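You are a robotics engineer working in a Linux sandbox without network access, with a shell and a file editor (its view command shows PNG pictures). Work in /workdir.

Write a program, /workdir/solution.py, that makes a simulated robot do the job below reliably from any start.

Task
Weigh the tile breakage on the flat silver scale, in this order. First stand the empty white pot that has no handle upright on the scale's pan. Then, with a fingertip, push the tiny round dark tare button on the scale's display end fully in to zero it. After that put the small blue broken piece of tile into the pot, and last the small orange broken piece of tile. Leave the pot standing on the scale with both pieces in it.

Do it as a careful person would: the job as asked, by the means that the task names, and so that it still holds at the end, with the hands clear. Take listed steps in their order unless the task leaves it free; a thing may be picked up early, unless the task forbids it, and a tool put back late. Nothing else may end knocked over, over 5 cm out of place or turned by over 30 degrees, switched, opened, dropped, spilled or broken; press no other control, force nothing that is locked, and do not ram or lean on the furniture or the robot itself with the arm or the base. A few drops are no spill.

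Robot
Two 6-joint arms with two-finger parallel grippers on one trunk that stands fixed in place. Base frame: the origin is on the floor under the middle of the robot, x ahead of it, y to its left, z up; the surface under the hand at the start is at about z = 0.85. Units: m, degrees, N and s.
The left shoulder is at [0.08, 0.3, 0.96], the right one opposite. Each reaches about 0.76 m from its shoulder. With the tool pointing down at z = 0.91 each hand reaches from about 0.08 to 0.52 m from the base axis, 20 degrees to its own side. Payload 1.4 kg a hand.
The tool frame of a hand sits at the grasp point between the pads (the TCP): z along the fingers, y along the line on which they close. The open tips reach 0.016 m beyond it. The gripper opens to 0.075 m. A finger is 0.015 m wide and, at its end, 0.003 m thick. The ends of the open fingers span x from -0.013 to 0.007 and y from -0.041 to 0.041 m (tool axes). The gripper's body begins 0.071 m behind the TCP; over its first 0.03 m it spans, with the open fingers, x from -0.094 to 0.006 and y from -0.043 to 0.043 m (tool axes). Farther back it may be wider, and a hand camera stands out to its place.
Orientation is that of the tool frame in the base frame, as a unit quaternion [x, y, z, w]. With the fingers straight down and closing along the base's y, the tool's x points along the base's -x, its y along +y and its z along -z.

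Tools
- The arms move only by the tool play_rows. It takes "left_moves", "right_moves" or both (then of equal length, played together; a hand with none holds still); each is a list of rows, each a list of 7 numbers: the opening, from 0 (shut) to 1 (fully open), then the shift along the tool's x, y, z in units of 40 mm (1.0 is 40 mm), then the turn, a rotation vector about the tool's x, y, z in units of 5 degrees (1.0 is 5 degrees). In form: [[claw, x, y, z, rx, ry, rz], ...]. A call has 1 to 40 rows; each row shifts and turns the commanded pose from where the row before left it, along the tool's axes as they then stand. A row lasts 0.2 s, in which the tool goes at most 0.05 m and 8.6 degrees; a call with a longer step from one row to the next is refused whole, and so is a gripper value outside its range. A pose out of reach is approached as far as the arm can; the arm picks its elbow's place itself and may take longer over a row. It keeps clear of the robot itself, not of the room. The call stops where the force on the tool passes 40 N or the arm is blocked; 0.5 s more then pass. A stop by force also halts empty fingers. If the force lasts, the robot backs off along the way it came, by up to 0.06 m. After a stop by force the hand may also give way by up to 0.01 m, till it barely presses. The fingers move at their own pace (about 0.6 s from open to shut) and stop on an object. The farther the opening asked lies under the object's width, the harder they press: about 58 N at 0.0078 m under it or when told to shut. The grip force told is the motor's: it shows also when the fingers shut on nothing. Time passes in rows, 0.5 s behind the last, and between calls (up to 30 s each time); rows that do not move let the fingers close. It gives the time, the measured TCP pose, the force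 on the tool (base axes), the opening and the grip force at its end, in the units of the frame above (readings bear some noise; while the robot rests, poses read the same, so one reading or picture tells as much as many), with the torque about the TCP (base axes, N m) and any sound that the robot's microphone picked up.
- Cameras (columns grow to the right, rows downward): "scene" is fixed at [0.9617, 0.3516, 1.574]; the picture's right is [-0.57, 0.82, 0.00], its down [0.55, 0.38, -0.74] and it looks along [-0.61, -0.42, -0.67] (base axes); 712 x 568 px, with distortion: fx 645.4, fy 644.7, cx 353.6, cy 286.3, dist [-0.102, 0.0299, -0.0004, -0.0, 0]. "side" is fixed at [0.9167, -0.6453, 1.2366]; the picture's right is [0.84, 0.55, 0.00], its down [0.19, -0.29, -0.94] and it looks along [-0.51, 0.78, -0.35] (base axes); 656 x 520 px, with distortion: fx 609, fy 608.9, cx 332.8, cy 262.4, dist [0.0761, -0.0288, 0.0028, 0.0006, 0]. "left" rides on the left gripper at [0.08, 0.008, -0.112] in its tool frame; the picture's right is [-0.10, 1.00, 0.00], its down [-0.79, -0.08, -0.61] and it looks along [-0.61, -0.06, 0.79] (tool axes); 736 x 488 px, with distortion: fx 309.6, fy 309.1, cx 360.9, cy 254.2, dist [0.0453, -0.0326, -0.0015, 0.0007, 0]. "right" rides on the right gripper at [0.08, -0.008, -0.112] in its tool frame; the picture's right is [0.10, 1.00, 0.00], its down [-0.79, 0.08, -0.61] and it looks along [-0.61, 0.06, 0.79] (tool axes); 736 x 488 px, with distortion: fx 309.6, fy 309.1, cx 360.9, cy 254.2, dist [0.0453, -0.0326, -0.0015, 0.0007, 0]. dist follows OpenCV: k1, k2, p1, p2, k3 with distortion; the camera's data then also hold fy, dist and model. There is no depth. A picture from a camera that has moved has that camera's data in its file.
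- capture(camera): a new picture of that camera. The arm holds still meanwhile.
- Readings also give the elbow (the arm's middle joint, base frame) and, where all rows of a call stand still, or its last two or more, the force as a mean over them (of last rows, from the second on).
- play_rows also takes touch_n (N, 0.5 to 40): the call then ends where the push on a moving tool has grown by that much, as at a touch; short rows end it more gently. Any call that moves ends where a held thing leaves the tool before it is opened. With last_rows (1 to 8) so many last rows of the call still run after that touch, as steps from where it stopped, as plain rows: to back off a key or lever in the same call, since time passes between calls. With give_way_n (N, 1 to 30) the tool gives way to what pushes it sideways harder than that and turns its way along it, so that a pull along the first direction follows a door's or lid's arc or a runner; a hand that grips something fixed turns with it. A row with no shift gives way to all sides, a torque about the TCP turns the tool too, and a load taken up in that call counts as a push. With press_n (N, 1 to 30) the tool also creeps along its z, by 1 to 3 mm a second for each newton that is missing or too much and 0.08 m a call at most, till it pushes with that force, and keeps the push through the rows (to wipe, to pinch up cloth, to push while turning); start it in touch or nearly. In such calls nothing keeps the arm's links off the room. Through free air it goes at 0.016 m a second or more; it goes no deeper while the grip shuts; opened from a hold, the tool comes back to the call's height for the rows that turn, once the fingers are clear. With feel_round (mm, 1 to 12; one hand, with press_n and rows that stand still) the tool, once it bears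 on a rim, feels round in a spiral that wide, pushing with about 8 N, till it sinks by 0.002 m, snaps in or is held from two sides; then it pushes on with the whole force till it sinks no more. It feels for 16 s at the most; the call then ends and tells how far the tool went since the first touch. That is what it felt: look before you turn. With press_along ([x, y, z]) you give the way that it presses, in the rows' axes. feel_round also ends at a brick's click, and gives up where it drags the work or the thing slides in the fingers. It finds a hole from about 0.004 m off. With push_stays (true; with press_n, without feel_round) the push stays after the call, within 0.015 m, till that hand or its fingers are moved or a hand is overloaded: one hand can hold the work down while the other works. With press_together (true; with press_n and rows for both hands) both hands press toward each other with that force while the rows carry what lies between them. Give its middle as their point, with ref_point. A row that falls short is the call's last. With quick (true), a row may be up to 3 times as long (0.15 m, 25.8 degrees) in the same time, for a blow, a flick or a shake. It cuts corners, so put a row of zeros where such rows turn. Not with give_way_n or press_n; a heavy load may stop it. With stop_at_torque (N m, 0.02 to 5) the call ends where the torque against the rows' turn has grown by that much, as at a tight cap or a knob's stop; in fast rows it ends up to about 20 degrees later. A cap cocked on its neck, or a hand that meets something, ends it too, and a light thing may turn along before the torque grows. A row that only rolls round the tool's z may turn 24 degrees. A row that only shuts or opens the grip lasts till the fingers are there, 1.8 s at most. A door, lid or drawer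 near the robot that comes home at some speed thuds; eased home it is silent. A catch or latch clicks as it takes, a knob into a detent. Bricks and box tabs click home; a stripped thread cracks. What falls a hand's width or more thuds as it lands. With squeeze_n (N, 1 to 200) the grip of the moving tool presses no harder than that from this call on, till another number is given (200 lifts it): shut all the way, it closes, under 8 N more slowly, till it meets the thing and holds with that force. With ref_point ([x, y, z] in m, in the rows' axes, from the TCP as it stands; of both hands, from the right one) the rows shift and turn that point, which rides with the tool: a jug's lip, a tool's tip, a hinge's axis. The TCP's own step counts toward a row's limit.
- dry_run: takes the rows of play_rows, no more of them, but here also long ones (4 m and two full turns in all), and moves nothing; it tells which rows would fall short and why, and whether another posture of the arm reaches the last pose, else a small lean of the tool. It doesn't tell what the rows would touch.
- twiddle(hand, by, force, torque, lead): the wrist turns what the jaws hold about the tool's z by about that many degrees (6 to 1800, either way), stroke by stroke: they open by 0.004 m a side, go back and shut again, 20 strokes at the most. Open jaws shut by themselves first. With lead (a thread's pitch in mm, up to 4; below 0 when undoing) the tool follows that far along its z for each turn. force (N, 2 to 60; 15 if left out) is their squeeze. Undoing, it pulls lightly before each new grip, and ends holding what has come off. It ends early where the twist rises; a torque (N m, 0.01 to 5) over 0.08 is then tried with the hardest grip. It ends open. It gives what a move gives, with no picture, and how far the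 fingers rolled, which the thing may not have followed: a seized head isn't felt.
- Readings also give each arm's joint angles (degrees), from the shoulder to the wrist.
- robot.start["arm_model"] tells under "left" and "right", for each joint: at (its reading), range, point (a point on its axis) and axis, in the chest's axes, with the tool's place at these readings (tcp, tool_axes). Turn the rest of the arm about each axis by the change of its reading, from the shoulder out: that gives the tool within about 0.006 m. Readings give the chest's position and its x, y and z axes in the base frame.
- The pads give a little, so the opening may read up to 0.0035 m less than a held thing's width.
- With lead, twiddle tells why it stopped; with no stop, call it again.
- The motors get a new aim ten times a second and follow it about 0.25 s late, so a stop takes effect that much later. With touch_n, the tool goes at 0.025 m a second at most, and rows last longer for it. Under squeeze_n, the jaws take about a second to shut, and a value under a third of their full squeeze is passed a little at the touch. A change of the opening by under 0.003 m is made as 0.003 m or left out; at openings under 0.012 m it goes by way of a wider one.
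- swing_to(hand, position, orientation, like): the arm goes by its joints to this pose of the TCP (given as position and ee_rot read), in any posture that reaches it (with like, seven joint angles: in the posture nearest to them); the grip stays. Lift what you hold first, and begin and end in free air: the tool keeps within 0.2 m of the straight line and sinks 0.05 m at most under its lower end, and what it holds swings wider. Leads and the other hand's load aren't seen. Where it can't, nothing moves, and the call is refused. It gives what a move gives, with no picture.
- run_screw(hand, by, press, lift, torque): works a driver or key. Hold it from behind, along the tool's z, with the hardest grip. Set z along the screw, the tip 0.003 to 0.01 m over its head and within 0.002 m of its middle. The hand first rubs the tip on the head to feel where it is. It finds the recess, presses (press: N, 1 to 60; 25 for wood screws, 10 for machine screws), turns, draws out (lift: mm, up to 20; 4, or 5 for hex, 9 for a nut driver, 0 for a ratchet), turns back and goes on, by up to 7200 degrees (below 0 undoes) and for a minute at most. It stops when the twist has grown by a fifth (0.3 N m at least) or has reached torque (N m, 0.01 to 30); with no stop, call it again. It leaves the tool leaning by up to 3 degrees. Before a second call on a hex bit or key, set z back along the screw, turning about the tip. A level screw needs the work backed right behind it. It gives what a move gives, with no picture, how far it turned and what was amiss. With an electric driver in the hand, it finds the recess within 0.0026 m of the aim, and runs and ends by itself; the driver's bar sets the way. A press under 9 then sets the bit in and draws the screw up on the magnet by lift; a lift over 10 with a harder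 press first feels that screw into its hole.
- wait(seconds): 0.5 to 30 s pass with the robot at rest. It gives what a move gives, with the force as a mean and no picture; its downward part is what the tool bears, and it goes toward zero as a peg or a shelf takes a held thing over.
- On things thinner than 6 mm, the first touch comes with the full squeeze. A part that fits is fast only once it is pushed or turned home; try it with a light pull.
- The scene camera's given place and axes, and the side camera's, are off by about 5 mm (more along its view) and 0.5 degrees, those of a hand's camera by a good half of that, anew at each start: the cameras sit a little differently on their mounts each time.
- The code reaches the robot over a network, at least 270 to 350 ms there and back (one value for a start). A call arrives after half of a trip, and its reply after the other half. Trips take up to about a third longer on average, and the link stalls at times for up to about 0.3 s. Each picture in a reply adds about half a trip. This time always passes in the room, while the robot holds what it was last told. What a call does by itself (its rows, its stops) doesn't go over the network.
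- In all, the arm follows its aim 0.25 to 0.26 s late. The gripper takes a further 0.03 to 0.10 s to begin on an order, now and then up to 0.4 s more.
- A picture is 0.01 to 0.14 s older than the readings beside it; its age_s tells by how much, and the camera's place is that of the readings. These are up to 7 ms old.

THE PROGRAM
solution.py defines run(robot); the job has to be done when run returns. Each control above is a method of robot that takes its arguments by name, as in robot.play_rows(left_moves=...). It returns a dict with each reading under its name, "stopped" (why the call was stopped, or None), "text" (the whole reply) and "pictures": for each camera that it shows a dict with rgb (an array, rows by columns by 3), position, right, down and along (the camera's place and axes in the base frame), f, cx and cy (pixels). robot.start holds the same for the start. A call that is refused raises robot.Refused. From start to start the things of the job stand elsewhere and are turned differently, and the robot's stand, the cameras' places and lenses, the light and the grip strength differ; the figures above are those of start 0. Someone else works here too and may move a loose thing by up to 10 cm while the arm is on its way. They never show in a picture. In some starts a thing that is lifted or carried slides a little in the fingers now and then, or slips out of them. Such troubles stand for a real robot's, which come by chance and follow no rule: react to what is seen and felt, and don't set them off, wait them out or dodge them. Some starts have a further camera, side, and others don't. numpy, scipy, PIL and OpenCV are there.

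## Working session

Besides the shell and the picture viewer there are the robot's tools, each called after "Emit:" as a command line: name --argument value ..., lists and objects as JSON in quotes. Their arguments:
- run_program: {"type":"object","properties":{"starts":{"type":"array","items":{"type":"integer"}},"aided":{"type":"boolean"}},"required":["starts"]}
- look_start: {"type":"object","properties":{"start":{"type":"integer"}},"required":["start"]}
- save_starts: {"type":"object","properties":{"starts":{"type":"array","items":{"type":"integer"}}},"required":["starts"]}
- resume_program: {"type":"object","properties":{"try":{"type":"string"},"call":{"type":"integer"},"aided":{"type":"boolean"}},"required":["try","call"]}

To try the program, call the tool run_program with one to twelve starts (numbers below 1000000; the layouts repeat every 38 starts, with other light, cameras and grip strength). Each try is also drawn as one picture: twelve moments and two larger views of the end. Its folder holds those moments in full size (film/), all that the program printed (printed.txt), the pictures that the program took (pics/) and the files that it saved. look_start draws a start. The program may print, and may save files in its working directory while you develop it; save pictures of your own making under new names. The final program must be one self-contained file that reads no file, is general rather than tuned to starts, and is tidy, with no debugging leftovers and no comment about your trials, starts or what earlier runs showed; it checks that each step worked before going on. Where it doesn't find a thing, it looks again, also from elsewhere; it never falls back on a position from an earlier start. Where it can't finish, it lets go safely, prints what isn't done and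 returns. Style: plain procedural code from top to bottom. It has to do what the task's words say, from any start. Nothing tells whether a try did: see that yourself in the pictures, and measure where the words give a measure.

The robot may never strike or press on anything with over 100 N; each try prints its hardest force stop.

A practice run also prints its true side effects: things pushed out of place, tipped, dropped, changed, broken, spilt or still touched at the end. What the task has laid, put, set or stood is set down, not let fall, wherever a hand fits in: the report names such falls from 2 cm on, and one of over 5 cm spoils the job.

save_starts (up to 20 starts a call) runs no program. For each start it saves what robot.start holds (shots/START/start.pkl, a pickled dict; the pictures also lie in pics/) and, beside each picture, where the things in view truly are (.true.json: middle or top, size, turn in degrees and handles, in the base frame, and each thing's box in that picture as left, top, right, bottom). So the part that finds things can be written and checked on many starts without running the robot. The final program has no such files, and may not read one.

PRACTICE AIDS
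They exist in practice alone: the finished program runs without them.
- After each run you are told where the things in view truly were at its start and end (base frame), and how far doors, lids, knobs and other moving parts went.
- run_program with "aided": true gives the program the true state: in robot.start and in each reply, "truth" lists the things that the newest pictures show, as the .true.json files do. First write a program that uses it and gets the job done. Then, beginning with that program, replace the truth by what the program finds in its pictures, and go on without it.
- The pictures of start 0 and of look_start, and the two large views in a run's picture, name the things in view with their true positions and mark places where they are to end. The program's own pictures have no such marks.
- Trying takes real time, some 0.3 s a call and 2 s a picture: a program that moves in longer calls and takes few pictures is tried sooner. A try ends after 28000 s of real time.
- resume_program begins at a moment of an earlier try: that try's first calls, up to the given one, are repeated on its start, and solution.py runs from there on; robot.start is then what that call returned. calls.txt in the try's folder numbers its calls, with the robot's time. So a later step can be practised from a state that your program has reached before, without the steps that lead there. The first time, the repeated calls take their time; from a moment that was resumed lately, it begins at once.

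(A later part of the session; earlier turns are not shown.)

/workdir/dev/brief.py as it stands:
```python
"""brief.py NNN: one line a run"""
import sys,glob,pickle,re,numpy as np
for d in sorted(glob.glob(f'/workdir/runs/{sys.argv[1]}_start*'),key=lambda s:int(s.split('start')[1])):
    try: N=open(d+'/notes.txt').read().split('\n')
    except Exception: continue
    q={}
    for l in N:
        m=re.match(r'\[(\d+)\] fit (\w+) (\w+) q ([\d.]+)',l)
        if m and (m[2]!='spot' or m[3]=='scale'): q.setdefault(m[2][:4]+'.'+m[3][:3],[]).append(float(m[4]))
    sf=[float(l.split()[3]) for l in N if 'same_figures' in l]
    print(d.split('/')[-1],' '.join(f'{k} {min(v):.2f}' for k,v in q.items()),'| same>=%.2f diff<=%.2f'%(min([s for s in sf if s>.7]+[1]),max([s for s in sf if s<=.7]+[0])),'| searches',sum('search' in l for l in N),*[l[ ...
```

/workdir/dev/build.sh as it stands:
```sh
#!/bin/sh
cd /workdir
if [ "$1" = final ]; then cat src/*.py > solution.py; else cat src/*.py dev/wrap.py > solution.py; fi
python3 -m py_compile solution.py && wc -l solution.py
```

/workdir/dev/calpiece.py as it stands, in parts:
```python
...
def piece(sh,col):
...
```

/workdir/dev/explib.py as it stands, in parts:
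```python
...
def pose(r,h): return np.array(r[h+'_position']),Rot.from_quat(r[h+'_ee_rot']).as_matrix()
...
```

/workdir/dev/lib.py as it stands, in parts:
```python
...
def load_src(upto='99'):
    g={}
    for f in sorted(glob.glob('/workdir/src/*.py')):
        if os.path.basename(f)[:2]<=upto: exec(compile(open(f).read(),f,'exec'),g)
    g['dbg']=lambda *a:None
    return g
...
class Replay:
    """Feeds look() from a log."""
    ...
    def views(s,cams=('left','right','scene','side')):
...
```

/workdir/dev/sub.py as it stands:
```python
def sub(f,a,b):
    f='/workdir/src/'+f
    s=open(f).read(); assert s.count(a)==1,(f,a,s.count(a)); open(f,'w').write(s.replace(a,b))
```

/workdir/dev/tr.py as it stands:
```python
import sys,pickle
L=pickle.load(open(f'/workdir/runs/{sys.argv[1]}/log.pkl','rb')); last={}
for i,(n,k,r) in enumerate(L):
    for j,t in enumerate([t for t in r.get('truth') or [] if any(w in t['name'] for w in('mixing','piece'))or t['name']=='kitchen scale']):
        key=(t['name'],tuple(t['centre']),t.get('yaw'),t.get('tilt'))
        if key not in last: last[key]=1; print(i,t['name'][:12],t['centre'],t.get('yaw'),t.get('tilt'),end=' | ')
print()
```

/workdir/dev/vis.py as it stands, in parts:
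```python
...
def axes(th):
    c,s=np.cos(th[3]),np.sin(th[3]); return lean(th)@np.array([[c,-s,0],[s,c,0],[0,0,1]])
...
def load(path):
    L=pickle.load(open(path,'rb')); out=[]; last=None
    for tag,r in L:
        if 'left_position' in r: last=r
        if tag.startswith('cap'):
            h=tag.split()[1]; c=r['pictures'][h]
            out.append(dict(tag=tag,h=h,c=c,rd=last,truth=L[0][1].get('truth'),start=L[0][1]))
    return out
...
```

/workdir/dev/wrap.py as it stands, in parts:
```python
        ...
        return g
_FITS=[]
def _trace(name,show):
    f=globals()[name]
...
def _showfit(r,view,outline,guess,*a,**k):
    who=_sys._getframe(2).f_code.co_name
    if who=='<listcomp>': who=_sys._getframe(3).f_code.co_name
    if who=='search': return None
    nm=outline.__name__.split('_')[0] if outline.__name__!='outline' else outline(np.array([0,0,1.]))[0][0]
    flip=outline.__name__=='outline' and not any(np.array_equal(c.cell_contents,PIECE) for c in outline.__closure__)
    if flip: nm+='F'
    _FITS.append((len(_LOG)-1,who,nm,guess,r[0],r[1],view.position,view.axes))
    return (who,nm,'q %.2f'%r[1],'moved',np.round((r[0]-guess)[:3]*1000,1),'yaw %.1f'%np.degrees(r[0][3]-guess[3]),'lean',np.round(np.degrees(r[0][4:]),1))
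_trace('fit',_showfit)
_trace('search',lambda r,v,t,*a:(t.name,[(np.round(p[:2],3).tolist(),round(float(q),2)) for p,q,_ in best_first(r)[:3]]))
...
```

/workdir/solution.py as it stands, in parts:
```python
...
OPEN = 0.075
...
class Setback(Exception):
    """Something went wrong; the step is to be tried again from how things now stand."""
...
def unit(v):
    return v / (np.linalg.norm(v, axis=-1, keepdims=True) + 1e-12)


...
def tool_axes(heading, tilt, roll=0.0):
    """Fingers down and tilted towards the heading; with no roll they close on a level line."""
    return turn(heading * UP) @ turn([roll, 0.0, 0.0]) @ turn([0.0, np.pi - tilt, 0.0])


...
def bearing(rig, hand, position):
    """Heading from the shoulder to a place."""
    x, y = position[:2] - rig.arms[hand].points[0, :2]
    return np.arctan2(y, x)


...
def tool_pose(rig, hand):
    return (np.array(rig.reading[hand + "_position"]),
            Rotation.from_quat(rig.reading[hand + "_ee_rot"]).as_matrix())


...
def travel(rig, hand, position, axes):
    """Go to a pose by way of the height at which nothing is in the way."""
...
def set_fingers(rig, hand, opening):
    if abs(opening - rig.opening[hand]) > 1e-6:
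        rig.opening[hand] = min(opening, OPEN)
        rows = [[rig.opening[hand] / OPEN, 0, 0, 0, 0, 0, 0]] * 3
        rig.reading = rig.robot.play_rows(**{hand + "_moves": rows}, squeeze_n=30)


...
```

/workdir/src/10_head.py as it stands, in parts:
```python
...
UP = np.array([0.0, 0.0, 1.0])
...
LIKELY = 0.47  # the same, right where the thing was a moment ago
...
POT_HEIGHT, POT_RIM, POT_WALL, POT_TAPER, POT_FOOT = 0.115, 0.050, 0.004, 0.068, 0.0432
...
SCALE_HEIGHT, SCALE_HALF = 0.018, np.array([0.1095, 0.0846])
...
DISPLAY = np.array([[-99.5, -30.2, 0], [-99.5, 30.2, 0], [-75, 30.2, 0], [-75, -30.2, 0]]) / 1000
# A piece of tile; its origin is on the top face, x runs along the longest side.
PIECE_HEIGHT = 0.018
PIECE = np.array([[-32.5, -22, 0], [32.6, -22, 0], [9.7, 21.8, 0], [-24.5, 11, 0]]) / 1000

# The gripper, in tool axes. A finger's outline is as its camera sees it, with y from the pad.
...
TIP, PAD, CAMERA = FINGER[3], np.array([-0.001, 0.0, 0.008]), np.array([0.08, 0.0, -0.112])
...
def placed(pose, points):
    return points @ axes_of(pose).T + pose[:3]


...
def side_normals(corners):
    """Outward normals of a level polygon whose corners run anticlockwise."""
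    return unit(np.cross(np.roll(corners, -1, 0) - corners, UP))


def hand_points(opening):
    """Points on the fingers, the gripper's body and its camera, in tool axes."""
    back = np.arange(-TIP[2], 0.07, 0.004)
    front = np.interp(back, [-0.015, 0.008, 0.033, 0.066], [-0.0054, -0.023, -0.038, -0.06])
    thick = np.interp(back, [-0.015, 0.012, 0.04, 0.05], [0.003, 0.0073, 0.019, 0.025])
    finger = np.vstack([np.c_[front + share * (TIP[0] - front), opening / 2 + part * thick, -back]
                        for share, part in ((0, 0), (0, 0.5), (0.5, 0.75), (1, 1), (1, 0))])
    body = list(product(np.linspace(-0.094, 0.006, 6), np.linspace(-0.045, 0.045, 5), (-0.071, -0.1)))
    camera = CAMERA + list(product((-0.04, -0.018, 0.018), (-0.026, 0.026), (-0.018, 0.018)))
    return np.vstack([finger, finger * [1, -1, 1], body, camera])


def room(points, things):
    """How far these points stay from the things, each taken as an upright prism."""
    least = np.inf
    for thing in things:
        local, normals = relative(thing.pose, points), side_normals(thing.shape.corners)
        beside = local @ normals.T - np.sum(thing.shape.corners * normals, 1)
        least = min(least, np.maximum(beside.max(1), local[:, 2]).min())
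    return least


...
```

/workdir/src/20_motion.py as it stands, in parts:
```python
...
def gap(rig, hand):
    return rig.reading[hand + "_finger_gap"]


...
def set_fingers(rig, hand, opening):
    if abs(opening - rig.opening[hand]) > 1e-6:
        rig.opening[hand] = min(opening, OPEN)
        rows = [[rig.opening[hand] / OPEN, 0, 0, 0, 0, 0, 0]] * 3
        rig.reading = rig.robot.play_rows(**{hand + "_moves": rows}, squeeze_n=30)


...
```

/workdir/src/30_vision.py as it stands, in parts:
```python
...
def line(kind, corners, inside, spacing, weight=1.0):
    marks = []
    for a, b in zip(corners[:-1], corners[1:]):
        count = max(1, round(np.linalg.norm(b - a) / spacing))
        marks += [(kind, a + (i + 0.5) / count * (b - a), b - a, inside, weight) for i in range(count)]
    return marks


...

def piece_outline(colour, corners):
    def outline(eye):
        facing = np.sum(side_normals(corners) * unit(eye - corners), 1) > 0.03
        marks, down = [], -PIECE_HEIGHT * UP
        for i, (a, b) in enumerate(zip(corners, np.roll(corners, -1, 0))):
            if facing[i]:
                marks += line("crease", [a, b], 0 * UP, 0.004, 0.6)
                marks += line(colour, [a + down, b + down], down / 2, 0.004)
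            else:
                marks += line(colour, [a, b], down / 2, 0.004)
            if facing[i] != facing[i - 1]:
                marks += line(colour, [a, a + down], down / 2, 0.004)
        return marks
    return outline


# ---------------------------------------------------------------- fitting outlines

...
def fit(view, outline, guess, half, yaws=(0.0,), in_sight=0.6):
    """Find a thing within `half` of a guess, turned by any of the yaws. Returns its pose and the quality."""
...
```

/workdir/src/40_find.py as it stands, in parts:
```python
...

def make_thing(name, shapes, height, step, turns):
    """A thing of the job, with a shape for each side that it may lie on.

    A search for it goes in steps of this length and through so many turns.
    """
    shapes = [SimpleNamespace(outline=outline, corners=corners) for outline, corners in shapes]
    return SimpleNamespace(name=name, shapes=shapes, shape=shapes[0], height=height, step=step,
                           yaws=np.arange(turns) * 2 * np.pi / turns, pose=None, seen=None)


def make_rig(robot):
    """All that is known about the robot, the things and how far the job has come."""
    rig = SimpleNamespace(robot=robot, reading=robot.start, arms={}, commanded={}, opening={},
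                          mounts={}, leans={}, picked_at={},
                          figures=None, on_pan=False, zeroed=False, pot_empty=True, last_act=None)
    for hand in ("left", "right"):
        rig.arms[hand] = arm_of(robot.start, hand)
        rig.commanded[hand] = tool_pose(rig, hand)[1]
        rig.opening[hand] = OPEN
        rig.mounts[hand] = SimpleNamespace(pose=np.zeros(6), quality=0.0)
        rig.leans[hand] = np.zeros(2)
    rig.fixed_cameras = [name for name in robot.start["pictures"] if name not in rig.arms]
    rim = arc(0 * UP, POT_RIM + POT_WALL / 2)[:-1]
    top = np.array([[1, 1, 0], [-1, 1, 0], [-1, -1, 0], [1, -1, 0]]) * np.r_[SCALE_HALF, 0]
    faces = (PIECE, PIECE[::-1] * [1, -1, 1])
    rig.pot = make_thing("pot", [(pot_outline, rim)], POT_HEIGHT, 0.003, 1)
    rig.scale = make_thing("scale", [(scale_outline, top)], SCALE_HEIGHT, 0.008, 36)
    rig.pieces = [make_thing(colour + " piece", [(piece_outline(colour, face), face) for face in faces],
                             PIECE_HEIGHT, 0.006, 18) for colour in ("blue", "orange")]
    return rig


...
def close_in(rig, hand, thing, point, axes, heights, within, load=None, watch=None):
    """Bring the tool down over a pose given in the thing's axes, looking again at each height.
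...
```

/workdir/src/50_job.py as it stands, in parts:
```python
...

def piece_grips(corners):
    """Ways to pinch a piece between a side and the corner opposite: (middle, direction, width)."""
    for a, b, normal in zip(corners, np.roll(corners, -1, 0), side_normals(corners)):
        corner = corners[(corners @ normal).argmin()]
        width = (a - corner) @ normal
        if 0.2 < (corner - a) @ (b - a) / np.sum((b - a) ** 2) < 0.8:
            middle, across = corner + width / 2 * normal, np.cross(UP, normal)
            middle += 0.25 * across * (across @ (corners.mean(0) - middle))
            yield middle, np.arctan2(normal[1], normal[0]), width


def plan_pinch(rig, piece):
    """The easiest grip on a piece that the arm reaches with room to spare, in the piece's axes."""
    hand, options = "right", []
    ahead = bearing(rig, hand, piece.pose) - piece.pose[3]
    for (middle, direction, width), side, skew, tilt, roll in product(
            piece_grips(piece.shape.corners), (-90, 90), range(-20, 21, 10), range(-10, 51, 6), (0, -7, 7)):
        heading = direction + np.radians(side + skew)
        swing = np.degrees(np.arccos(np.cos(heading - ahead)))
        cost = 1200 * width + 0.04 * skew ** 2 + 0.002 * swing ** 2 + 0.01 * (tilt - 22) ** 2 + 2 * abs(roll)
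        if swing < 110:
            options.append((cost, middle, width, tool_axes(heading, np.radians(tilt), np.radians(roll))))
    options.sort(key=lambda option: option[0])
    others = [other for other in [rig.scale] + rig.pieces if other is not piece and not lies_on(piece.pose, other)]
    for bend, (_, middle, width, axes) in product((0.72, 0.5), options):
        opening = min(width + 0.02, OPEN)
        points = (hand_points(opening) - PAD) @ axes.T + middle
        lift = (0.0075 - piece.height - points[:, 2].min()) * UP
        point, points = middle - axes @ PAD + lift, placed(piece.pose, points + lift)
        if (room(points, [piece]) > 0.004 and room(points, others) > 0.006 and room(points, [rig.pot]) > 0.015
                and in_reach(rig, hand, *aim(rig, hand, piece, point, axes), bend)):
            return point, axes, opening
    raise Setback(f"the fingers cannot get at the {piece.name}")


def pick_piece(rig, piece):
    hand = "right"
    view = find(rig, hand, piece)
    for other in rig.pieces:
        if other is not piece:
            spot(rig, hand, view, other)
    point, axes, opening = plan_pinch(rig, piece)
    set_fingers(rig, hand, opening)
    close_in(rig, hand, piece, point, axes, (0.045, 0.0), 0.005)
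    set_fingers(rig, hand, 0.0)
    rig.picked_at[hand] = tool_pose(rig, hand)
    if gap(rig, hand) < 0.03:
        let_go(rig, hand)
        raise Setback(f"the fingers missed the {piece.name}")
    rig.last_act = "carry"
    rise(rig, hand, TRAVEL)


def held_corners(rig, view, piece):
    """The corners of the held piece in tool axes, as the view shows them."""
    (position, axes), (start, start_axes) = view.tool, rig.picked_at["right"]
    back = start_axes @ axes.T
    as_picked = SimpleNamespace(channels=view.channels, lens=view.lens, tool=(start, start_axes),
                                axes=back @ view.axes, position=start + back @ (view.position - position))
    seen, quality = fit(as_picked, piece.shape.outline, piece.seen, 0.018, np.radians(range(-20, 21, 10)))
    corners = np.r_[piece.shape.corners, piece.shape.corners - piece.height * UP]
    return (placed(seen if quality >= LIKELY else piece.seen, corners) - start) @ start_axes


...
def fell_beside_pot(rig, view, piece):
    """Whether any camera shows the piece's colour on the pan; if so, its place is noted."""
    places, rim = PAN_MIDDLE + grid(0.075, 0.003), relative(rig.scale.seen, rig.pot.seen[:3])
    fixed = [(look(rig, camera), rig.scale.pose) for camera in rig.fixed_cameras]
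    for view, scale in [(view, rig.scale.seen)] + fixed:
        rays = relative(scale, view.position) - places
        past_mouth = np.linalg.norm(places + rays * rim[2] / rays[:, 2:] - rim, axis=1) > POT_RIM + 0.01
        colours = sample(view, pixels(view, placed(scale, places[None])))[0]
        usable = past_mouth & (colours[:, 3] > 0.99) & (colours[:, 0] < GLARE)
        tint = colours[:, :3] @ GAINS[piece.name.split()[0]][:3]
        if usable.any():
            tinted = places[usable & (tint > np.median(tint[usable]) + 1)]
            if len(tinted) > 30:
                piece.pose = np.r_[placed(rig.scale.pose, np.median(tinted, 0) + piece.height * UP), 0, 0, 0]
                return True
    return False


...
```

```bash
cd /workdir; python3 dev/brief.py 017; python3 dev/rel.py 017; for d in runs/017_*; do echo $d; grep -h "plan_pinch\|deepest\|set_fingers right\|fell_bes\|close_in pot" $d/notes.txt | cut -c1-90 | tr '\n' ';' ; echo; done; python3 dev/tr.py 017_start11 | tr '|' '\n' | tail -6
```

```text
017_start7 spot.sca 0.77 foll.pot 0.80 stan.pot 0.82 foll.sca 0.79 foll.blu 0.72 held.blu 0.62 foll.ora 0.71 held.ora 0.70 | same>=1.00 diff<=0.25 | searches 9
017_start11 spot.sca 0.83 foll.pot 0.81 stan.pot 0.80 foll.sca 0.78 foll.blu 0.75 held.blu 0.78 foll.ora 0.76 held.ora 0.73 | same>=1.00 diff<=0.22 | searches 9
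017_start37 spot.sca 0.80 foll.pot 0.82 stan.pot 0.80 foll.sca 0.76 foll.blu 0.73 held.blu 0.73 foll.ora 0.80 held.ora 0.85 | same>=1.00 diff<=0.22 | searches 10
017_start194 spot.sca 0.81 foll.pot 0.86 stan.pot 0.77 foll.sca 0.75 foll.blu 0.70 held.blu 0.75 foll.ora 0.75 held.ora 0.80 | same>=1.00 diff<=0.24 | searches 9
017_start11 [-13, 3, -9] el 62 minel 44 shift 2 | [-17, 2, 0] el 64 minel 44 shift 0
017_start194 [-11, 5, 7] el 63 minel 53 shift 3 | [-15, 5, -1] el 65 minel 56 shift 0
017_start37 [-14, 2, -5] el 66 minel 44 shift 0
017_start7 [-18, 5, 2] el 65 minel 54 shift 3 | [-13, 6, -4] el 64 minel 51 shift 0
runs/017_start11
[20] close_in pot tilt 37;[43] set_fingers right 0.0 0.0;[60] plan_pinch open 0.075 tilt 20 roll 0 dir 28;[68] set_fingers right 0.0 0.0573;[71] deepest_place [-0.0082, -0.0053, 0.0042] lowest -0.0228 -0.0124;[75] close_in pot tilt 32;[84] fell_beside_pot False;[86] plan_pinch open 0.075 tilt 20 roll 0 dir 28;[93] set_fingers right 0.0 0.0573;[96] deepest_place [-0.0124, -0.0078, 0.0134] lowest -0.0189 -0.0032;[101] close_in pot tilt 34;[110] fell_beside_pot False;
runs/017_start194
[22] close_in pot tilt 39;[45] set_fingers right 0.0 0.0;[70] plan_pinch open 0.075 tilt 20 roll 0 dir 28;[77] set_fingers right 0.0 0.0574;[80] deepest_place [-0.0114, -0.0084, 0.0139] lowest -0.0166 -0.0013;[87] close_in pot tilt 47;[97] fell_beside_pot False;[99] plan_pinch open 0.075 tilt 32 roll 0 dir 28;[106] set_fingers right 0.0 0.0574;[109] deepest_place [-0.0119, -0.0072, 0.0069] lowest -0.0189 -0.0084;[117] close_in pot tilt 47;[126] fell_beside_pot False;
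runs/017_start37
[20] close_in pot tilt 40;[42] set_fingers right 0.0 0.0;[59] plan_pinch open 0.075 tilt 20 roll 0 dir 28;[67] set_fingers right 0.0 0.0573;[70] deepest_place [-0.0103, -0.0068, 0.0078] lowest -0.0198 -0.0086;[75] close_in pot tilt 34;[84] fell_beside_pot False;[86] plan_pinch open 0.075 tilt 14 roll 0 dir 166;[93] set_fingers right 0.0 0.0628;[96] deepest_place [-0.0026, -0.0012, 0.0048] lowest -0.0217 -0.0116;[102] close_in pot tilt 34;[112] fell_beside_pot False;
runs/017_start7
[20] close_in pot tilt 50;[43] set_fingers right 0.0 0.0;[60] plan_pinch open 0.075 tilt 20 roll 0 dir 28;[67] set_fingers right 0.0 0.0574;[70] deepest_place [-0.0139, -0.0061, 0.0136] lowest -0.0161 -0.0025;[77] close_in pot tilt 40;[87] fell_beside_pot False;[89] plan_pinch open 0.075 tilt 38 roll 0 dir 28;[96] set_fingers right 0.0 0.0578;[99] deepest_place [-0.0107, -0.0052, 0.0053] lowest -0.0173 -0.0108;[106] close_in pot tilt 40;[116] fell_beside_pot False;
 100 broken tile  [0.496, -0.046, 1.012] 94.0 15 
 102 broken tile  [0.497, -0.045, 0.992] 94.0 15 
 103 broken tile  [0.495, -0.046, 0.984] 94.0 15 
 104 mixing pot [0.512, -0.048, 0.926] -7.0 0 
 104 broken tile  [0.499, -0.045, 0.899] 96.0 0 
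 
```

```bash
cd /workdir; cat > dev/force_drop.py <<'E'

_lp=lower_piece; _done=set()
def lower_piece(rig,piece):
    if piece.name not in _done:
        _done.add(piece.name)
        p,a=tool_pose(rig,'right')
        if piece.name.startswith('orange'):
            t=rig.pot.pose[:3]+0.085*unit((p-rig.pot.pose[:3])*[1,1,0]); t[2]=p[2]
            travel(rig,'right',t,tool_axes(bearing(rig,'right',t),0.5))
        set_fingers(rig,'right',OPEN); set_fingers(rig,'right',0.0)
        raise Setback('TEST drop')
    return _lp(rig,piece)
E
dev/build.sh; cat dev/force_drop.py >> solution.py
```

```text
1088 solution.py
```

Emit:
run_program --starts '[1,6,9,12]' --aided true

```text
start 1: the program ran to its end; ended at 1286 s after 535 calls; force stops 0; side effects: none; picture: runs/018_start1/film.png
truly, at the start (base frame, m): mixing pot middle [0.436, 0.169, 0.908], turned 175.0 degrees; kitchen scale pan top [0.508, 0.0, 0.868], turned -90.0 degrees; kitchen scale tare button middle [0.404, -0.055, 0.869], slid to -0.0 (shut 0.0, open 0.002); broken tile piece middle [0.457, -0.193, 0.859], turned 25.0 degrees; broken tile piece middle [0.558, -0.257, 0.859], turned 27.0 degrees; sanding block middle [0.7, -0.32, 0.865], turned -5.0 degrees; kitchen scale middle [0.49, 0.0, 0.859], turned -90.0 degrees; sample drawer middle [0.588, -0.49, 0.698], slid to 0.0 (shut 0.0, open 0.36); sponge middle [0.69, -0.45, 0.866]; tool drawer middle [0.588, 0.525, 0.698], slid to 0.0 (shut 0.0, open 0.36); hand mould middle [0.74, 0.37, 0.867], turned -90.0 degrees; ring stencil middle [0.73, 0.15, 0.883], turned -86.0 degrees; paint brush middle [0.52, -0.65, 0.858], turned -85.0 degrees; flower tile middle [0.72, -0.1, 0.859], turned -92.0 degrees; cloth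 drawer middle [0.588, -0.02, 0.698], slid to 0.0 (shut 0.0, open 0.36); unpressed blue-faced cake middle [0.72, 0.6, 0.863], turned -87.0 degrees
truly, at the end (base frame, m): mixing pot middle [0.509, 0.002, 0.926], turned 157.0 degrees; kitchen scale pan top [0.508, 0.0, 0.868], turned -90.0 degrees; kitchen scale tare button middle [0.404, -0.055, 0.869], slid to -0.0 (shut 0.0, open 0.002); broken tile piece middle [0.498, 0.005, 0.881], turned 40.0 degrees; broken tile piece middle [0.554, -0.12, 0.871], turned 11.0 degrees; paint brush middle [0.52, -0.65, 0.858], turned -85.0 degrees
truly, parts that move: kitchen scale tare button slides from 0 (shut) to 2 (open) mm: -0 at the start, -0 to 2 on the way, -0 at the end; sample drawer slides from 0 (shut) to 360 (open) mm: 0 at the start, 0 to 0 on the way, 0 at the end; tool drawer slides from 0 (shut) to 360 (open) mm: 0 at the start, 0 to 0 on the way, 0 at the end; cloth drawer slides from 0 (shut) to 360 (open) mm: 0 at the start, 0 to 0 on the way, 0 at the end
Setback: TEST drop
Setback: TEST drop
Setback: the orange piece is nowhere to be seen
Setback: the orange piece is nowhere to be seen
Setback: the orange piece is nowhere to be seen
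Setback: the orange piece is nowhere to be seen
Setback: the orange piece is nowhere to be seen
Setback: the orange piece is nowhere to be seen
Setback: the orange piece is nowhere to be seen
Setback: the orange piece is nowhere to be seen
Setback: the orange piece is nowhere to be seen
Setback: the orange piece is nowhere to be seen
Setback: the orange piece is nowhere to be seen
Not done: put the orange piece into the pot

start 6: the program ran to its end; ended at 286 s after 162 calls; force stops 0; side effects: none; picture: runs/018_start6/film.png
truly, at the start (base frame, m): mixing pot middle [0.505, 0.212, 0.908], turned 117.0 degrees; kitchen scale pan top [0.558, -0.05, 0.868], turned -90.0 degrees; kitchen scale tare button middle [0.454, -0.105, 0.869], slid to -0.0 (shut 0.0, open 0.002); broken tile piece middle [0.456, -0.21, 0.859], turned 144.0 degrees; broken tile piece middle [0.587, -0.287, 0.859], turned -74.0 degrees; kitchen scale middle [0.54, -0.05, 0.859], turned -90.0 degrees; sanding block middle [0.75, -0.37, 0.865], turned -5.0 degrees; cloth drawer middle [0.638, -0.07, 0.698], slid to 0.0 (shut 0.0, open 0.36); sample drawer middle [0.638, -0.54, 0.698], slid to 0.0 (shut 0.0, open 0.36); sponge middle [0.74, -0.5, 0.866]; flower tile middle [0.77, -0.15, 0.859], turned -92.0 degrees; tool drawer middle [0.638, 0.475, 0.698], slid to 0.0 (shut 0.0, open 0.36); paint brush middle [0.57, -0.7, 0.858], turned -85.0 degrees
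truly, at the end (base frame, m): mixing pot middle [0.564, -0.051, 0.926], turned 84.0 degrees; kitchen scale pan top [0.558, -0.05, 0.868], turned -90.0 degrees; kitchen scale tare button middle [0.454, -0.105, 0.869], slid to -0.0 (shut 0.0, open 0.002); broken tile piece middle [0.56, -0.048, 0.899], turned 66.0 degrees; paint brush middle [0.57, -0.7, 0.858], turned -85.0 degrees
truly, parts that move: kitchen scale tare button slides from 0 (shut) to 2 (open) mm: -0 at the start, -0 to 2 on the way, -0 at the end; cloth drawer slides from 0 (shut) to 360 (open) mm: 0 at the start, 0 to 0 on the way, 0 at the end; sample drawer slides from 0 (shut) to 360 (open) mm: 0 at the start, 0 to 0 on the way, 0 at the end; tool drawer slides from 0 (shut) to 360 (open) mm: 0 at the start, 0 to 0 on the way, 0 at the end
Setback: TEST drop
Setback: TEST drop

start 9: the program ran to its end; ended at 1298 s after 559 calls; force stops 0; side effects: none; picture: runs/018_start9/film.png
truly, at the start (base frame, m): mixing pot middle [0.468, 0.081, 0.908], turned 78.0 degrees; kitchen scale pan top [0.558, -0.1, 0.868], turned -90.0 degrees; kitchen scale tare button middle [0.454, -0.155, 0.869], slid to -0.0 (shut 0.0, open 0.002); broken tile piece middle [0.506, -0.339, 0.859], turned -76.0 degrees; broken tile piece middle [0.627, -0.364, 0.859], turned 151.0 degrees; kitchen scale middle [0.54, -0.1, 0.859], turned -90.0 degrees; tool drawer middle [0.638, 0.425, 0.698], slid to 0.0 (shut 0.0, open 0.36); cloth drawer middle [0.638, -0.12, 0.698], slid to 0.0 (shut 0.0, open 0.36); sanding block middle [0.75, -0.42, 0.865], turned -5.0 degrees; flower tile middle [0.77, -0.2, 0.859], turned -92.0 degrees; hand mould middle [0.79, 0.27, 0.867], turned -90.0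 degrees; sample drawer middle [0.638, -0.59, 0.698], slid to 0.0 (shut 0.0, open 0.36); sponge middle [0.74, -0.55, 0.866]; unpressed blue-faced cake middle [0.77, 0.5, 0.863], turned -87.0 degrees
truly, at the end (base frame, m): mixing pot middle [0.563, -0.1, 0.926], turned 57.0 degrees; kitchen scale pan top [0.558, -0.1, 0.868], turned -90.0 degrees; kitchen scale tare button middle [0.454, -0.155, 0.869], slid to -0.0 (shut 0.0, open 0.002); broken tile piece middle [0.556, -0.096, 0.881], turned 26.0 degrees; broken tile piece middle [0.582, -0.168, 0.889], turned -161.0 degrees
truly, parts that move: kitchen scale tare button slides from 0 (shut) to 2 (open) mm: -0 at the start, -0 to 2 on the way, -0 at the end; tool drawer slides from 0 (shut) to 360 (open) mm: 0 at the start, 0 to 0 on the way, 0 at the end; cloth drawer slides from 0 (shut) to 360 (open) mm: 0 at the start, 0 to 0 on the way, 0 at the end; sample drawer slides from 0 (shut) to 360 (open) mm: 0 at the start, 0 to 0 on the way, 0 at the end
Setback: TEST drop
Setback: TEST drop
Setback: the orange piece is nowhere to be seen
Setback: the orange piece is nowhere to be seen
Setback: the orange piece is nowhere to be seen
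Setback: the orange piece is nowhere to be seen
Setback: the orange piece is nowhere to be seen
Setback: the orange piece is nowhere to be seen
Setback: the orange piece is nowhere to be seen
Setback: the orange piece is nowhere to be seen
Setback: the orange piece is nowhere to be seen
Setback: the orange piece is nowhere to be seen
Setback: the orange piece is nowhere to be seen
Not done: put the orange piece into the pot

start 12: the program ran to its end; ended at 292 s after 159 calls; force stops 0; side effects: none; picture: runs/018_start12/film.png
truly, at the start (base frame, m): mixing pot middle [0.465, 0.276, 0.908], turned 145.0 degrees; kitchen scale pan top [0.558, -0.05, 0.868], turned -90.0 degrees; kitchen scale tare button middle [0.454, -0.105, 0.869], slid to -0.0 (shut 0.0, open 0.002); broken tile piece middle [0.436, -0.236, 0.859], turned 21.0 degrees; broken tile piece middle [0.542, -0.298, 0.859], turned 68.0 degrees; kitchen scale middle [0.54, -0.05, 0.859], turned -90.0 degrees; sanding block middle [0.75, -0.37, 0.865], turned -5.0 degrees; cloth drawer middle [0.638, -0.07, 0.698], slid to 0.0 (shut 0.0, open 0.36); sample drawer middle [0.638, -0.54, 0.698], slid to 0.0 (shut 0.0, open 0.36); sponge middle [0.74, -0.5, 0.866]; flower tile middle [0.77, -0.15, 0.859], turned -92.0 degrees; tool drawer middle [0.638, 0.475, 0.698], slid to 0.0 (shut 0.0, open 0.36); paint brush middle [0.57, -0.7, 0.858], turned -85.0 degrees
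truly, at the end (base frame, m): mixing pot middle [0.566, -0.049, 0.926], turned 107.0 degrees; kitchen scale tare button middle [0.454, -0.105, 0.869], slid to -0.0 (shut 0.0, open 0.002); paint brush middle [0.57, -0.7, 0.858], turned -85.0 degrees
truly, parts that move: kitchen scale tare button slides from 0 (shut) to 2 (open) mm: -0 at the start, -0 to 2 on the way, -0 at the end; cloth drawer slides from 0 (shut) to 360 (open) mm: 0 at the start, 0 to 0 on the way, 0 at the end; sample drawer slides from 0 (shut) to 360 (open) mm: 0 at the start, 0 to 0 on the way, 0 at the end; tool drawer slides from 0 (shut) to 360 (open) mm: 0 at the start, 0 to 0 on the way, 0 at the end
Setback: TEST drop
Setback: TEST drop
```

```bash
cd /workdir; for s in 1 6 9 12; do echo == $s; python3 dev/tr.py 018_start$s | tr '|' '\n' | awk '$1>60 && ($7+0<0.91 || $6+0<0.91)' | grep broken | cut -c1-70 | tr '\n' '|'; echo; done
```

```text
== 1
 67 broken tile  [0.452, -0.194, 0.883] 25.0 2 | 69 broken tile  [0.457, -0.194, 0.859] 26.0 0 | 84 broken tile  [0.452, -0.196, 0.884] 26.0 2 | 94 broken tile  [0.498, 0.005, 0.881] 40.0 0 | 111 broken tile  [0.558, -0.258, 0.859] 26.0 0 | 112 broken tile  [0.555, -0.258, 0.894] 26.0 1 | 116 broken tile  [0.554, -0.12, 0.871] 11.0 90 |
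== 6
 68 broken tile  [0.458, -0.208, 0.859] 142.0 0 | 69 broken tile  [0.453, -0.21, 0.883] 142.0 2 | 71 broken tile  [0.461, -0.207, 0.859] 135.0 0 | 86 broken tile  [0.463, -0.206, 0.859] 134.0 0 | 87 broken tile  [0.457, -0.207, 0.885] 134.0 2 | 90 broken tile  [0.56, -0.059, 1.04] -158.0 23 | 92 broken tile  [0.562, -0.055, 1.01] -158.0 22 | 93 broken tile  [0.56, -0.055, 1.019] -158.0 23 | 95 broken tile  [0.561, -0.055, 0.995] -158.0 23 | 96 broken tile  [0.56, -0.055, 0.987] -158.0 23 | 97 broken tile  [0.568, -0.06, 0.881] -163.0 0 | 121 broken tile  [0.589, -0.285, 0.859] -71.0 0 | 122 broken tile  [0.589, -0.284, 0.893] -71.0 2 | 123 broken tile  [0.595, -0.286, 1.024] -71.0 19 | 126 broken tile  [0.592, -0.188, 0.859] 35.0 180 | 142 broken tile  [0.593, -0.189, 0.859] 36.0 180 | 143 broken tile  [0.593, -0.189, 0.902] 36.0 180 | 155 broken tile  [0.56, -0.048, 0.899] 66.0 180 |
== 9
 68 broken tile  [0.505, -0.339, 0.859] -77.0 0 | 69 broken tile  [0.501, -0.339, 0.885] -77.0 2 | 70 broken tile  [0.51, -0.339, 1.044] -77.0 12 | 71 broken tile  [0.52, -0.334, 0.859] -75.0 0 | 86 broken tile  [0.519, -0.334, 0.859] -76.0 0 | 87 broken tile  [0.517, -0.334, 0.892] -76.0 1 | 88 broken tile  [0.52, -0.333, 1.035] -76.0 13 | 98 broken tile  [0.556, -0.096, 0.881] 26.0 0 | 117 broken tile  [0.621, -0.363, 0.885] 151.0 2 | 119 broken tile  [0.586, -0.19, 1.057] -171.0 10 | 120 broken tile  [0.591, -0.186, 1.04] -171.0 8 | 121 broken tile  [0.582, -0.168, 0.889] -161.0 90 |
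== 12
 71 broken tile  [0.436, -0.235, 0.859] 22.0 0 | 72 broken tile  [0.432, -0.236, 0.885] 22.0 2 | 74 broken tile  [0.424, -0.221, 0.859] 42.0 0 | 88 broken tile  [0.423, -0.219, 0.859] 43.0 0 | 89 broken tile  [0.42, -0.22, 0.888] 43.0 1 | 99 broken tile  [0.572, -0.043, 0.881] -12.0 0 | 118 broken tile  [0.538, -0.297, 0.859] 69.0 0 | 119 broken tile  [0.538, -0.297, 0.902] 69.0 0 | 123 broken tile  [0.555, -0.22, 0.859] -69.0 0 | 139 broken tile  [0.556, -0.22, 0.859] -68.0 0 | 140 broken tile  [0.558, -0.219, 0.907] -68.0 1 | 141 broken tile  [0.557, -0.221, 1.02] -69.0 16 | 142 broken tile  [0.56, -0.22, 1.036] -69.0 18 | 152 broken tile  [0.564, -0.047, 0.899] 24.0 0 |
```

```bash
cd /workdir; rm -rf dev/src_018; cp -r src dev/src_018; python3 - <<'E'
import sys; sys.path.insert(0,'dev')
from sub import sub
sub('10_head.py','''# A piece of tile; its origin is on the top face, x runs along the longest side.
PIECE_HEIGHT = 0.018
PIECE = np.array([[-32.5, -22, 0], [32.6, -22, 0], [9.7, 21.8, 0], [-24.5, 11, 0]]) / 1000
''','''# A piece of tile; however it lies, its origin is this high above the ground under it.
PIECE_HEIGHT = 0.018
PIECE = np.array([[x, y, z] for z in (9, -9)
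                  for x, y in ((-32.5, -22), (32.6, -22), (9.7, 21.8), (-24.5, 11))]) / 1000
# Its faces, the broad ones first; seen from outside, their vertices run anticlockwise.
FACES = [[5, 4, 7, 6], [0, 1, 2, 3], [1, 0, 4, 5], [2, 1, 5, 6], [3, 2, 6, 7], [0, 3, 7, 4]]
''')
sub('10_head.py','''def hand_points(opening):''','''def face_normal(corners):
    return unit(np.cross(corners[1] - corners[0], corners[2] - corners[1]))


def hand_points(opening):''')
sub('10_head.py','''np.maximum(beside.max(1), local[:, 2]).min())''','''np.maximum(beside.max(1), local[:, 2] - thing.shape.top).min())''')
s=open('src/30_vision.py').read()
a=s.index('def piece_outline'); b=s.index('# ---------------------------------------------------------------- fitting outlines')
s=s[:a]+'''def piece_outline(colour, vertices):
    normals = [face_normal(vertices[face]) for face in FACES]

    def outline(eye):
        edges = [edge for face, normal in zip(FACES, normals) if normal @ unit(eye - vertices[face[0]]) > 0.03
                 for edge in zip(face, face[1:] + face[:1])]
        marks = []
        for a, b in edges:
            if (b, a) not in edges:
                marks += line(colour, vertices[[a, b]], vertices.mean(0), 0.004)
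            elif a < b and (VERT or b - a != 4):
                marks += line("crease", vertices[[a, b]], vertices.mean(0), 0.004, 0.6)
        return marks
    return outline
VERT=True


'''+s[b:]
open('src/30_vision.py','w').write(s)
sub('40_find.py','''def make_thing(name, shapes, height, step, turns):
    """A thing of the job, with a shape for each side that it may lie on.

    A search for it goes in steps of this length and through so many turns.
    """
    shapes = [SimpleNamespace(outline=outline, corners=corners) for outline, corners in shapes]
''','''def make_shape(outline, vertices):
    """How a thing shows in pictures, and the room that it takes."""
    hull = cv2.convexHull(np.round(vertices[:, :2], 4).astype(np.float32))[:, 0]
    return SimpleNamespace(outline=outline, vertices=vertices, top=vertices[:, 2].max(),
                           corners=np.c_[hull, np.zeros(len(hull))])


def piece_shapes(colour, faces):
    """The shapes of a piece that rests on each of these faces."""
    shapes = []
    for face in faces:
        x, z = unit(PIECE[face[0]] - PIECE[face[1]]), -face_normal(PIECE[face])
        vertices = PIECE @ np.array([x, np.cross(z, x), z]).T
        vertices -= (vertices[:, 2].min() + PIECE_HEIGHT) * UP
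        shapes.append(make_shape(piece_outline(colour, vertices), vertices))
    return shapes


def make_thing(name, shapes, height, step, turns):
    """A thing of the job, with a shape for each side that it may lie on.

    A search for it goes in steps of this length and through so many turns.
    """
''')
sub('40_find.py','''    faces = (PIECE, PIECE[::-1] * [1, -1, 1])
    rig.pot = make_thing("pot", [(pot_outline, rim)], POT_HEIGHT, 0.003, 1)
    rig.scale = make_thing("scale", [(scale_outline, top)], SCALE_HEIGHT, 0.008, 36)
    rig.pieces = [make_thing(colour + " piece", [(piece_outline(colour, face), face) for face in faces],
                             PIECE_HEIGHT, 0.006, 18) for colour in ("blue", "orange")]
''','''    rig.pot = make_thing("pot", [make_shape(pot_outline, rim)], POT_HEIGHT, 0.003, 1)
    rig.scale = make_thing("scale", [make_shape(scale_outline, top)], SCALE_HEIGHT, 0.008, 36)
    rig.pieces = [make_thing(colour + " piece", piece_shapes(colour, FACES[:2]), PIECE_HEIGHT, 0.006, 18)
                  for colour in ("blue", "orange")]
''')
sub('50_job.py','''    """Ways to pinch a piece between a side and the corner opposite: (middle, direction, width)."""
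    for a, b, normal in zip(corners, np.roll(corners, -1, 0), side_normals(corners)):
        corner = corners[(corners @ normal).argmin()]
''','''    """Ways to pinch a piece between a side and what lies opposite: (middle, direction, width)."""
    for a, b, normal in zip(corners, np.roll(corners, -1, 0), side_normals(corners)):
        corner = corners[corners @ normal < (corners @ normal).min() + 0.001].mean(0)
''')
sub('50_job.py','''            return point, axes, opening
''','''            return point, axes, width
''')
sub('50_job.py','''        opening = min(width + 0.02, OPEN)
        points = (hand_points(opening) - PAD) @ axes.T + middle
''','''        points = (hand_points(min(width + 0.02, OPEN)) - PAD) @ axes.T + middle
''')
sub('50_job.py','''    point, axes, opening = plan_pinch(rig, piece)
    set_fingers(rig, hand, opening)
    close_in(rig, hand, piece, point, axes, (0.045, 0.0), 0.005)
    set_fingers(rig, hand, 0.0)
    rig.picked_at[hand] = tool_pose(rig, hand)
    if gap(rig, hand) < 0.03:
''','''    point, axes, width = plan_pinch(rig, piece)
    set_fingers(rig, hand, width + 0.02)
    close_in(rig, hand, piece, point, axes, (0.045 + piece.shape.top, 0.0), 0.005)
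    set_fingers(rig, hand, 0.0)
    rig.picked_at[hand] = tool_pose(rig, hand)
    piece.shapes = piece_shapes(colour_of(piece), FACES)  # should it slip out, it may land on any face
    if gap(rig, hand) < 0.7 * width:
''')
sub('50_job.py','''def piece_grips(corners):''','''def colour_of(piece):
    return piece.name.split()[0]


def piece_grips(corners):''')
sub('50_job.py','GAINS[piece.name.split()[0]]','GAINS[colour_of(piece)]')
sub('50_job.py','''    corners = np.r_[piece.shape.corners, piece.shape.corners - piece.height * UP]
    return (placed(seen if quality >= LIKELY else piece.seen, corners) - start) @ start_axes
''','''    return (placed(seen if quality >= LIKELY else piece.seen, piece.shape.vertices) - start) @ start_axes
''')
sub('20_motion.py','''    if abs(opening - rig.opening[hand]) > 1e-6:
        rig.opening[hand] = min(opening, OPEN)
''','''    if min(opening, OPEN) != rig.opening[hand]:
        rig.opening[hand] = min(opening, OPEN)
''')
s=open('dev/wrap.py').read()
a=s.index("    nm=outline.__name__"); b=s.index("    _FITS.append")
s=s[:a]+'''    nm=outline.__name__.split('_')[0]
    if nm=='outline':
        cl=dict(zip(outline.__code__.co_freevars,[c.cell_contents for c in outline.__closure__]))
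        k=[np.allclose(sh.vertices,cl['vertices']) for sh in _SH].index(True)
        nm=cl['colour']+['','F','E2','E3','E4','E5'][k]
'''+s[b:]
s=s.replace("_FITS=[]\n","_FITS=[]; _SH=piece_shapes('blue',FACES)\n")
open('dev/wrap.py','w').write(s)
E
cat > dev/tshape.py <<'E'
import sys; sys.path.insert(0,'/workdir/dev')
from lib import *
G=load_src(); globals().update(G)
for sh in piece_shapes('blue',FACES): print(np.round(sh.corners[:,:2]*1000).tolist(),round(sh.top,3),[round(g[2]*1000) for g in piece_grips(sh.corners)])
R={}
for d in sum([sorted(glob.glob('/workdir/runs/'+a+'*')) for a in sys.argv[1:]],[]):
    run=d.split('/')[-1]; F=pickle.load(open(d+'/fits.pkl','rb')); rp=Replay(G,run)
    for i,cam,v in rp.views(('right',)):
        for k,who,nm,g,p,q,pos,ax in F:
            if k==i and nm in('blue','orange') and who in('spot','follow') and q>0.5:
                out=[q]
                for vert in (False,True):
                    G['VERT']=vert; S=piece_shapes(nm,FACES)
                    yaws=np.arange(18)*2*np.pi/18 if who=='spot' else (0.,)
                    r=fit(v,S[0].outline,g,0.024,yaws); out+=[r[1],1000*np.linalg.norm((r[0]-p)[:3])]
                    out.append(max(fit(v,s.outline,g,0.024,yaws)[1] for s in S[2:]) if who=='spot' else 0)
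                R.setdefault((who,nm),[]).append(out)
for k,v in R.items():
    v=np.array(v); print(k,len(v),'mean',np.round(v.mean(0),2),'min',np.round(v.min(0),2)[[0,1,4]],'max',np.round(v.max(0),2)[[2,3,5,6]],'margin',np.round([(v[:,1]-v[:,3]).min(),(v[:,4]-v[:,6]).min()],2))
E
time python3 dev/tshape.py 016
```

```text
[[33.0, -22.0], [10.0, 22.0], [-24.0, 11.0], [-32.0, -22.0]] -0.0 [58, 63, 44]
[[32.0, -22.0], [24.0, 11.0], [-10.0, 22.0], [-33.0, -22.0]] -0.0 [63, 58, 44]
[[33.0, 9.0], [-32.0, 9.0], [-32.0, -9.0], [33.0, -9.0]] 0.026 [18, 65, 18, 65]
[[21.0, 9.0], [-35.0, 9.0], [-35.0, -9.0], [21.0, -9.0]] 0.04 [18, 56, 18, 56]
[[38.0, 9.0], [-24.0, 9.0], [-24.0, -9.0], [38.0, -9.0]] 0.031 [18, 62, 18, 62]
[[29.0, 9.0], [-23.0, 9.0], [-23.0, -9.0], [29.0, -9.0]] 0.045 [18, 52, 18, 52]
('spot', 'blue') 10 mean [0.75 0.75 0.03 0.49 0.72 0.19 0.49] min [0.7 0.7 0.7] max [0.33 0.57 0.36 0.55] margin [0.18 0.18]
('spot', 'orange') 20 mean [0.76 0.76 0.01 0.52 0.75 0.3  0.51] min [0.69 0.69 0.66] max [0.16 0.65 2.39 0.65] margin [0.06 0.04]
('follow', 'blue') 22 mean [0.68 0.68 0.21 0.   0.67 0.44 0.  ] min [0.59 0.59 0.59] max [2.07 0.   2.96 0.  ] margin [0.59 0.59]
('follow', 'orange') 24 mean [0.73 0.73 0.   0.   0.71 0.15 0.  ] min [0.65 0.65 0.65] max [0.04 0.   0.86 0.  ] margin [0.65 0.65]
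real	1m54.022s
user	2m5.818s
sys	0m8.009s
```

```bash
cd /workdir; python3 - <<'E'
import sys; sys.path.insert(0,'dev')
from sub import sub
sub('30_vision.py','''            elif a < b and (VERT or b - a != 4):
''','''            elif a < b and a // 4 == b // 4:  # only the creases round a broad face show well
''')
sub('30_vision.py','VERT=True\n','')
E
cat > dev/force_drop.py <<'E'

_lp=lower_piece; _done=set()
def lower_piece(rig,piece):
    if piece.name not in _done:
        _done.add(piece.name)
        p,a=tool_pose(rig,'right')
        t=rig.pot.pose[:3]+(0.085 if piece.name.startswith('orange') else 0.095)*unit((p-rig.pot.pose[:3])*[1,1,0]); t[2]=p[2]
        travel(rig,'right',t,tool_axes(bearing(rig,'right',t),0.5))
        set_fingers(rig,'right',OPEN); set_fingers(rig,'right',0.0)
        raise Setback('TEST drop')
    return _lp(rig,piece)
ROUNDS=10
E
dev/build.sh; cat dev/force_drop.py >> solution.py
```

```text
1116 solution.py
```

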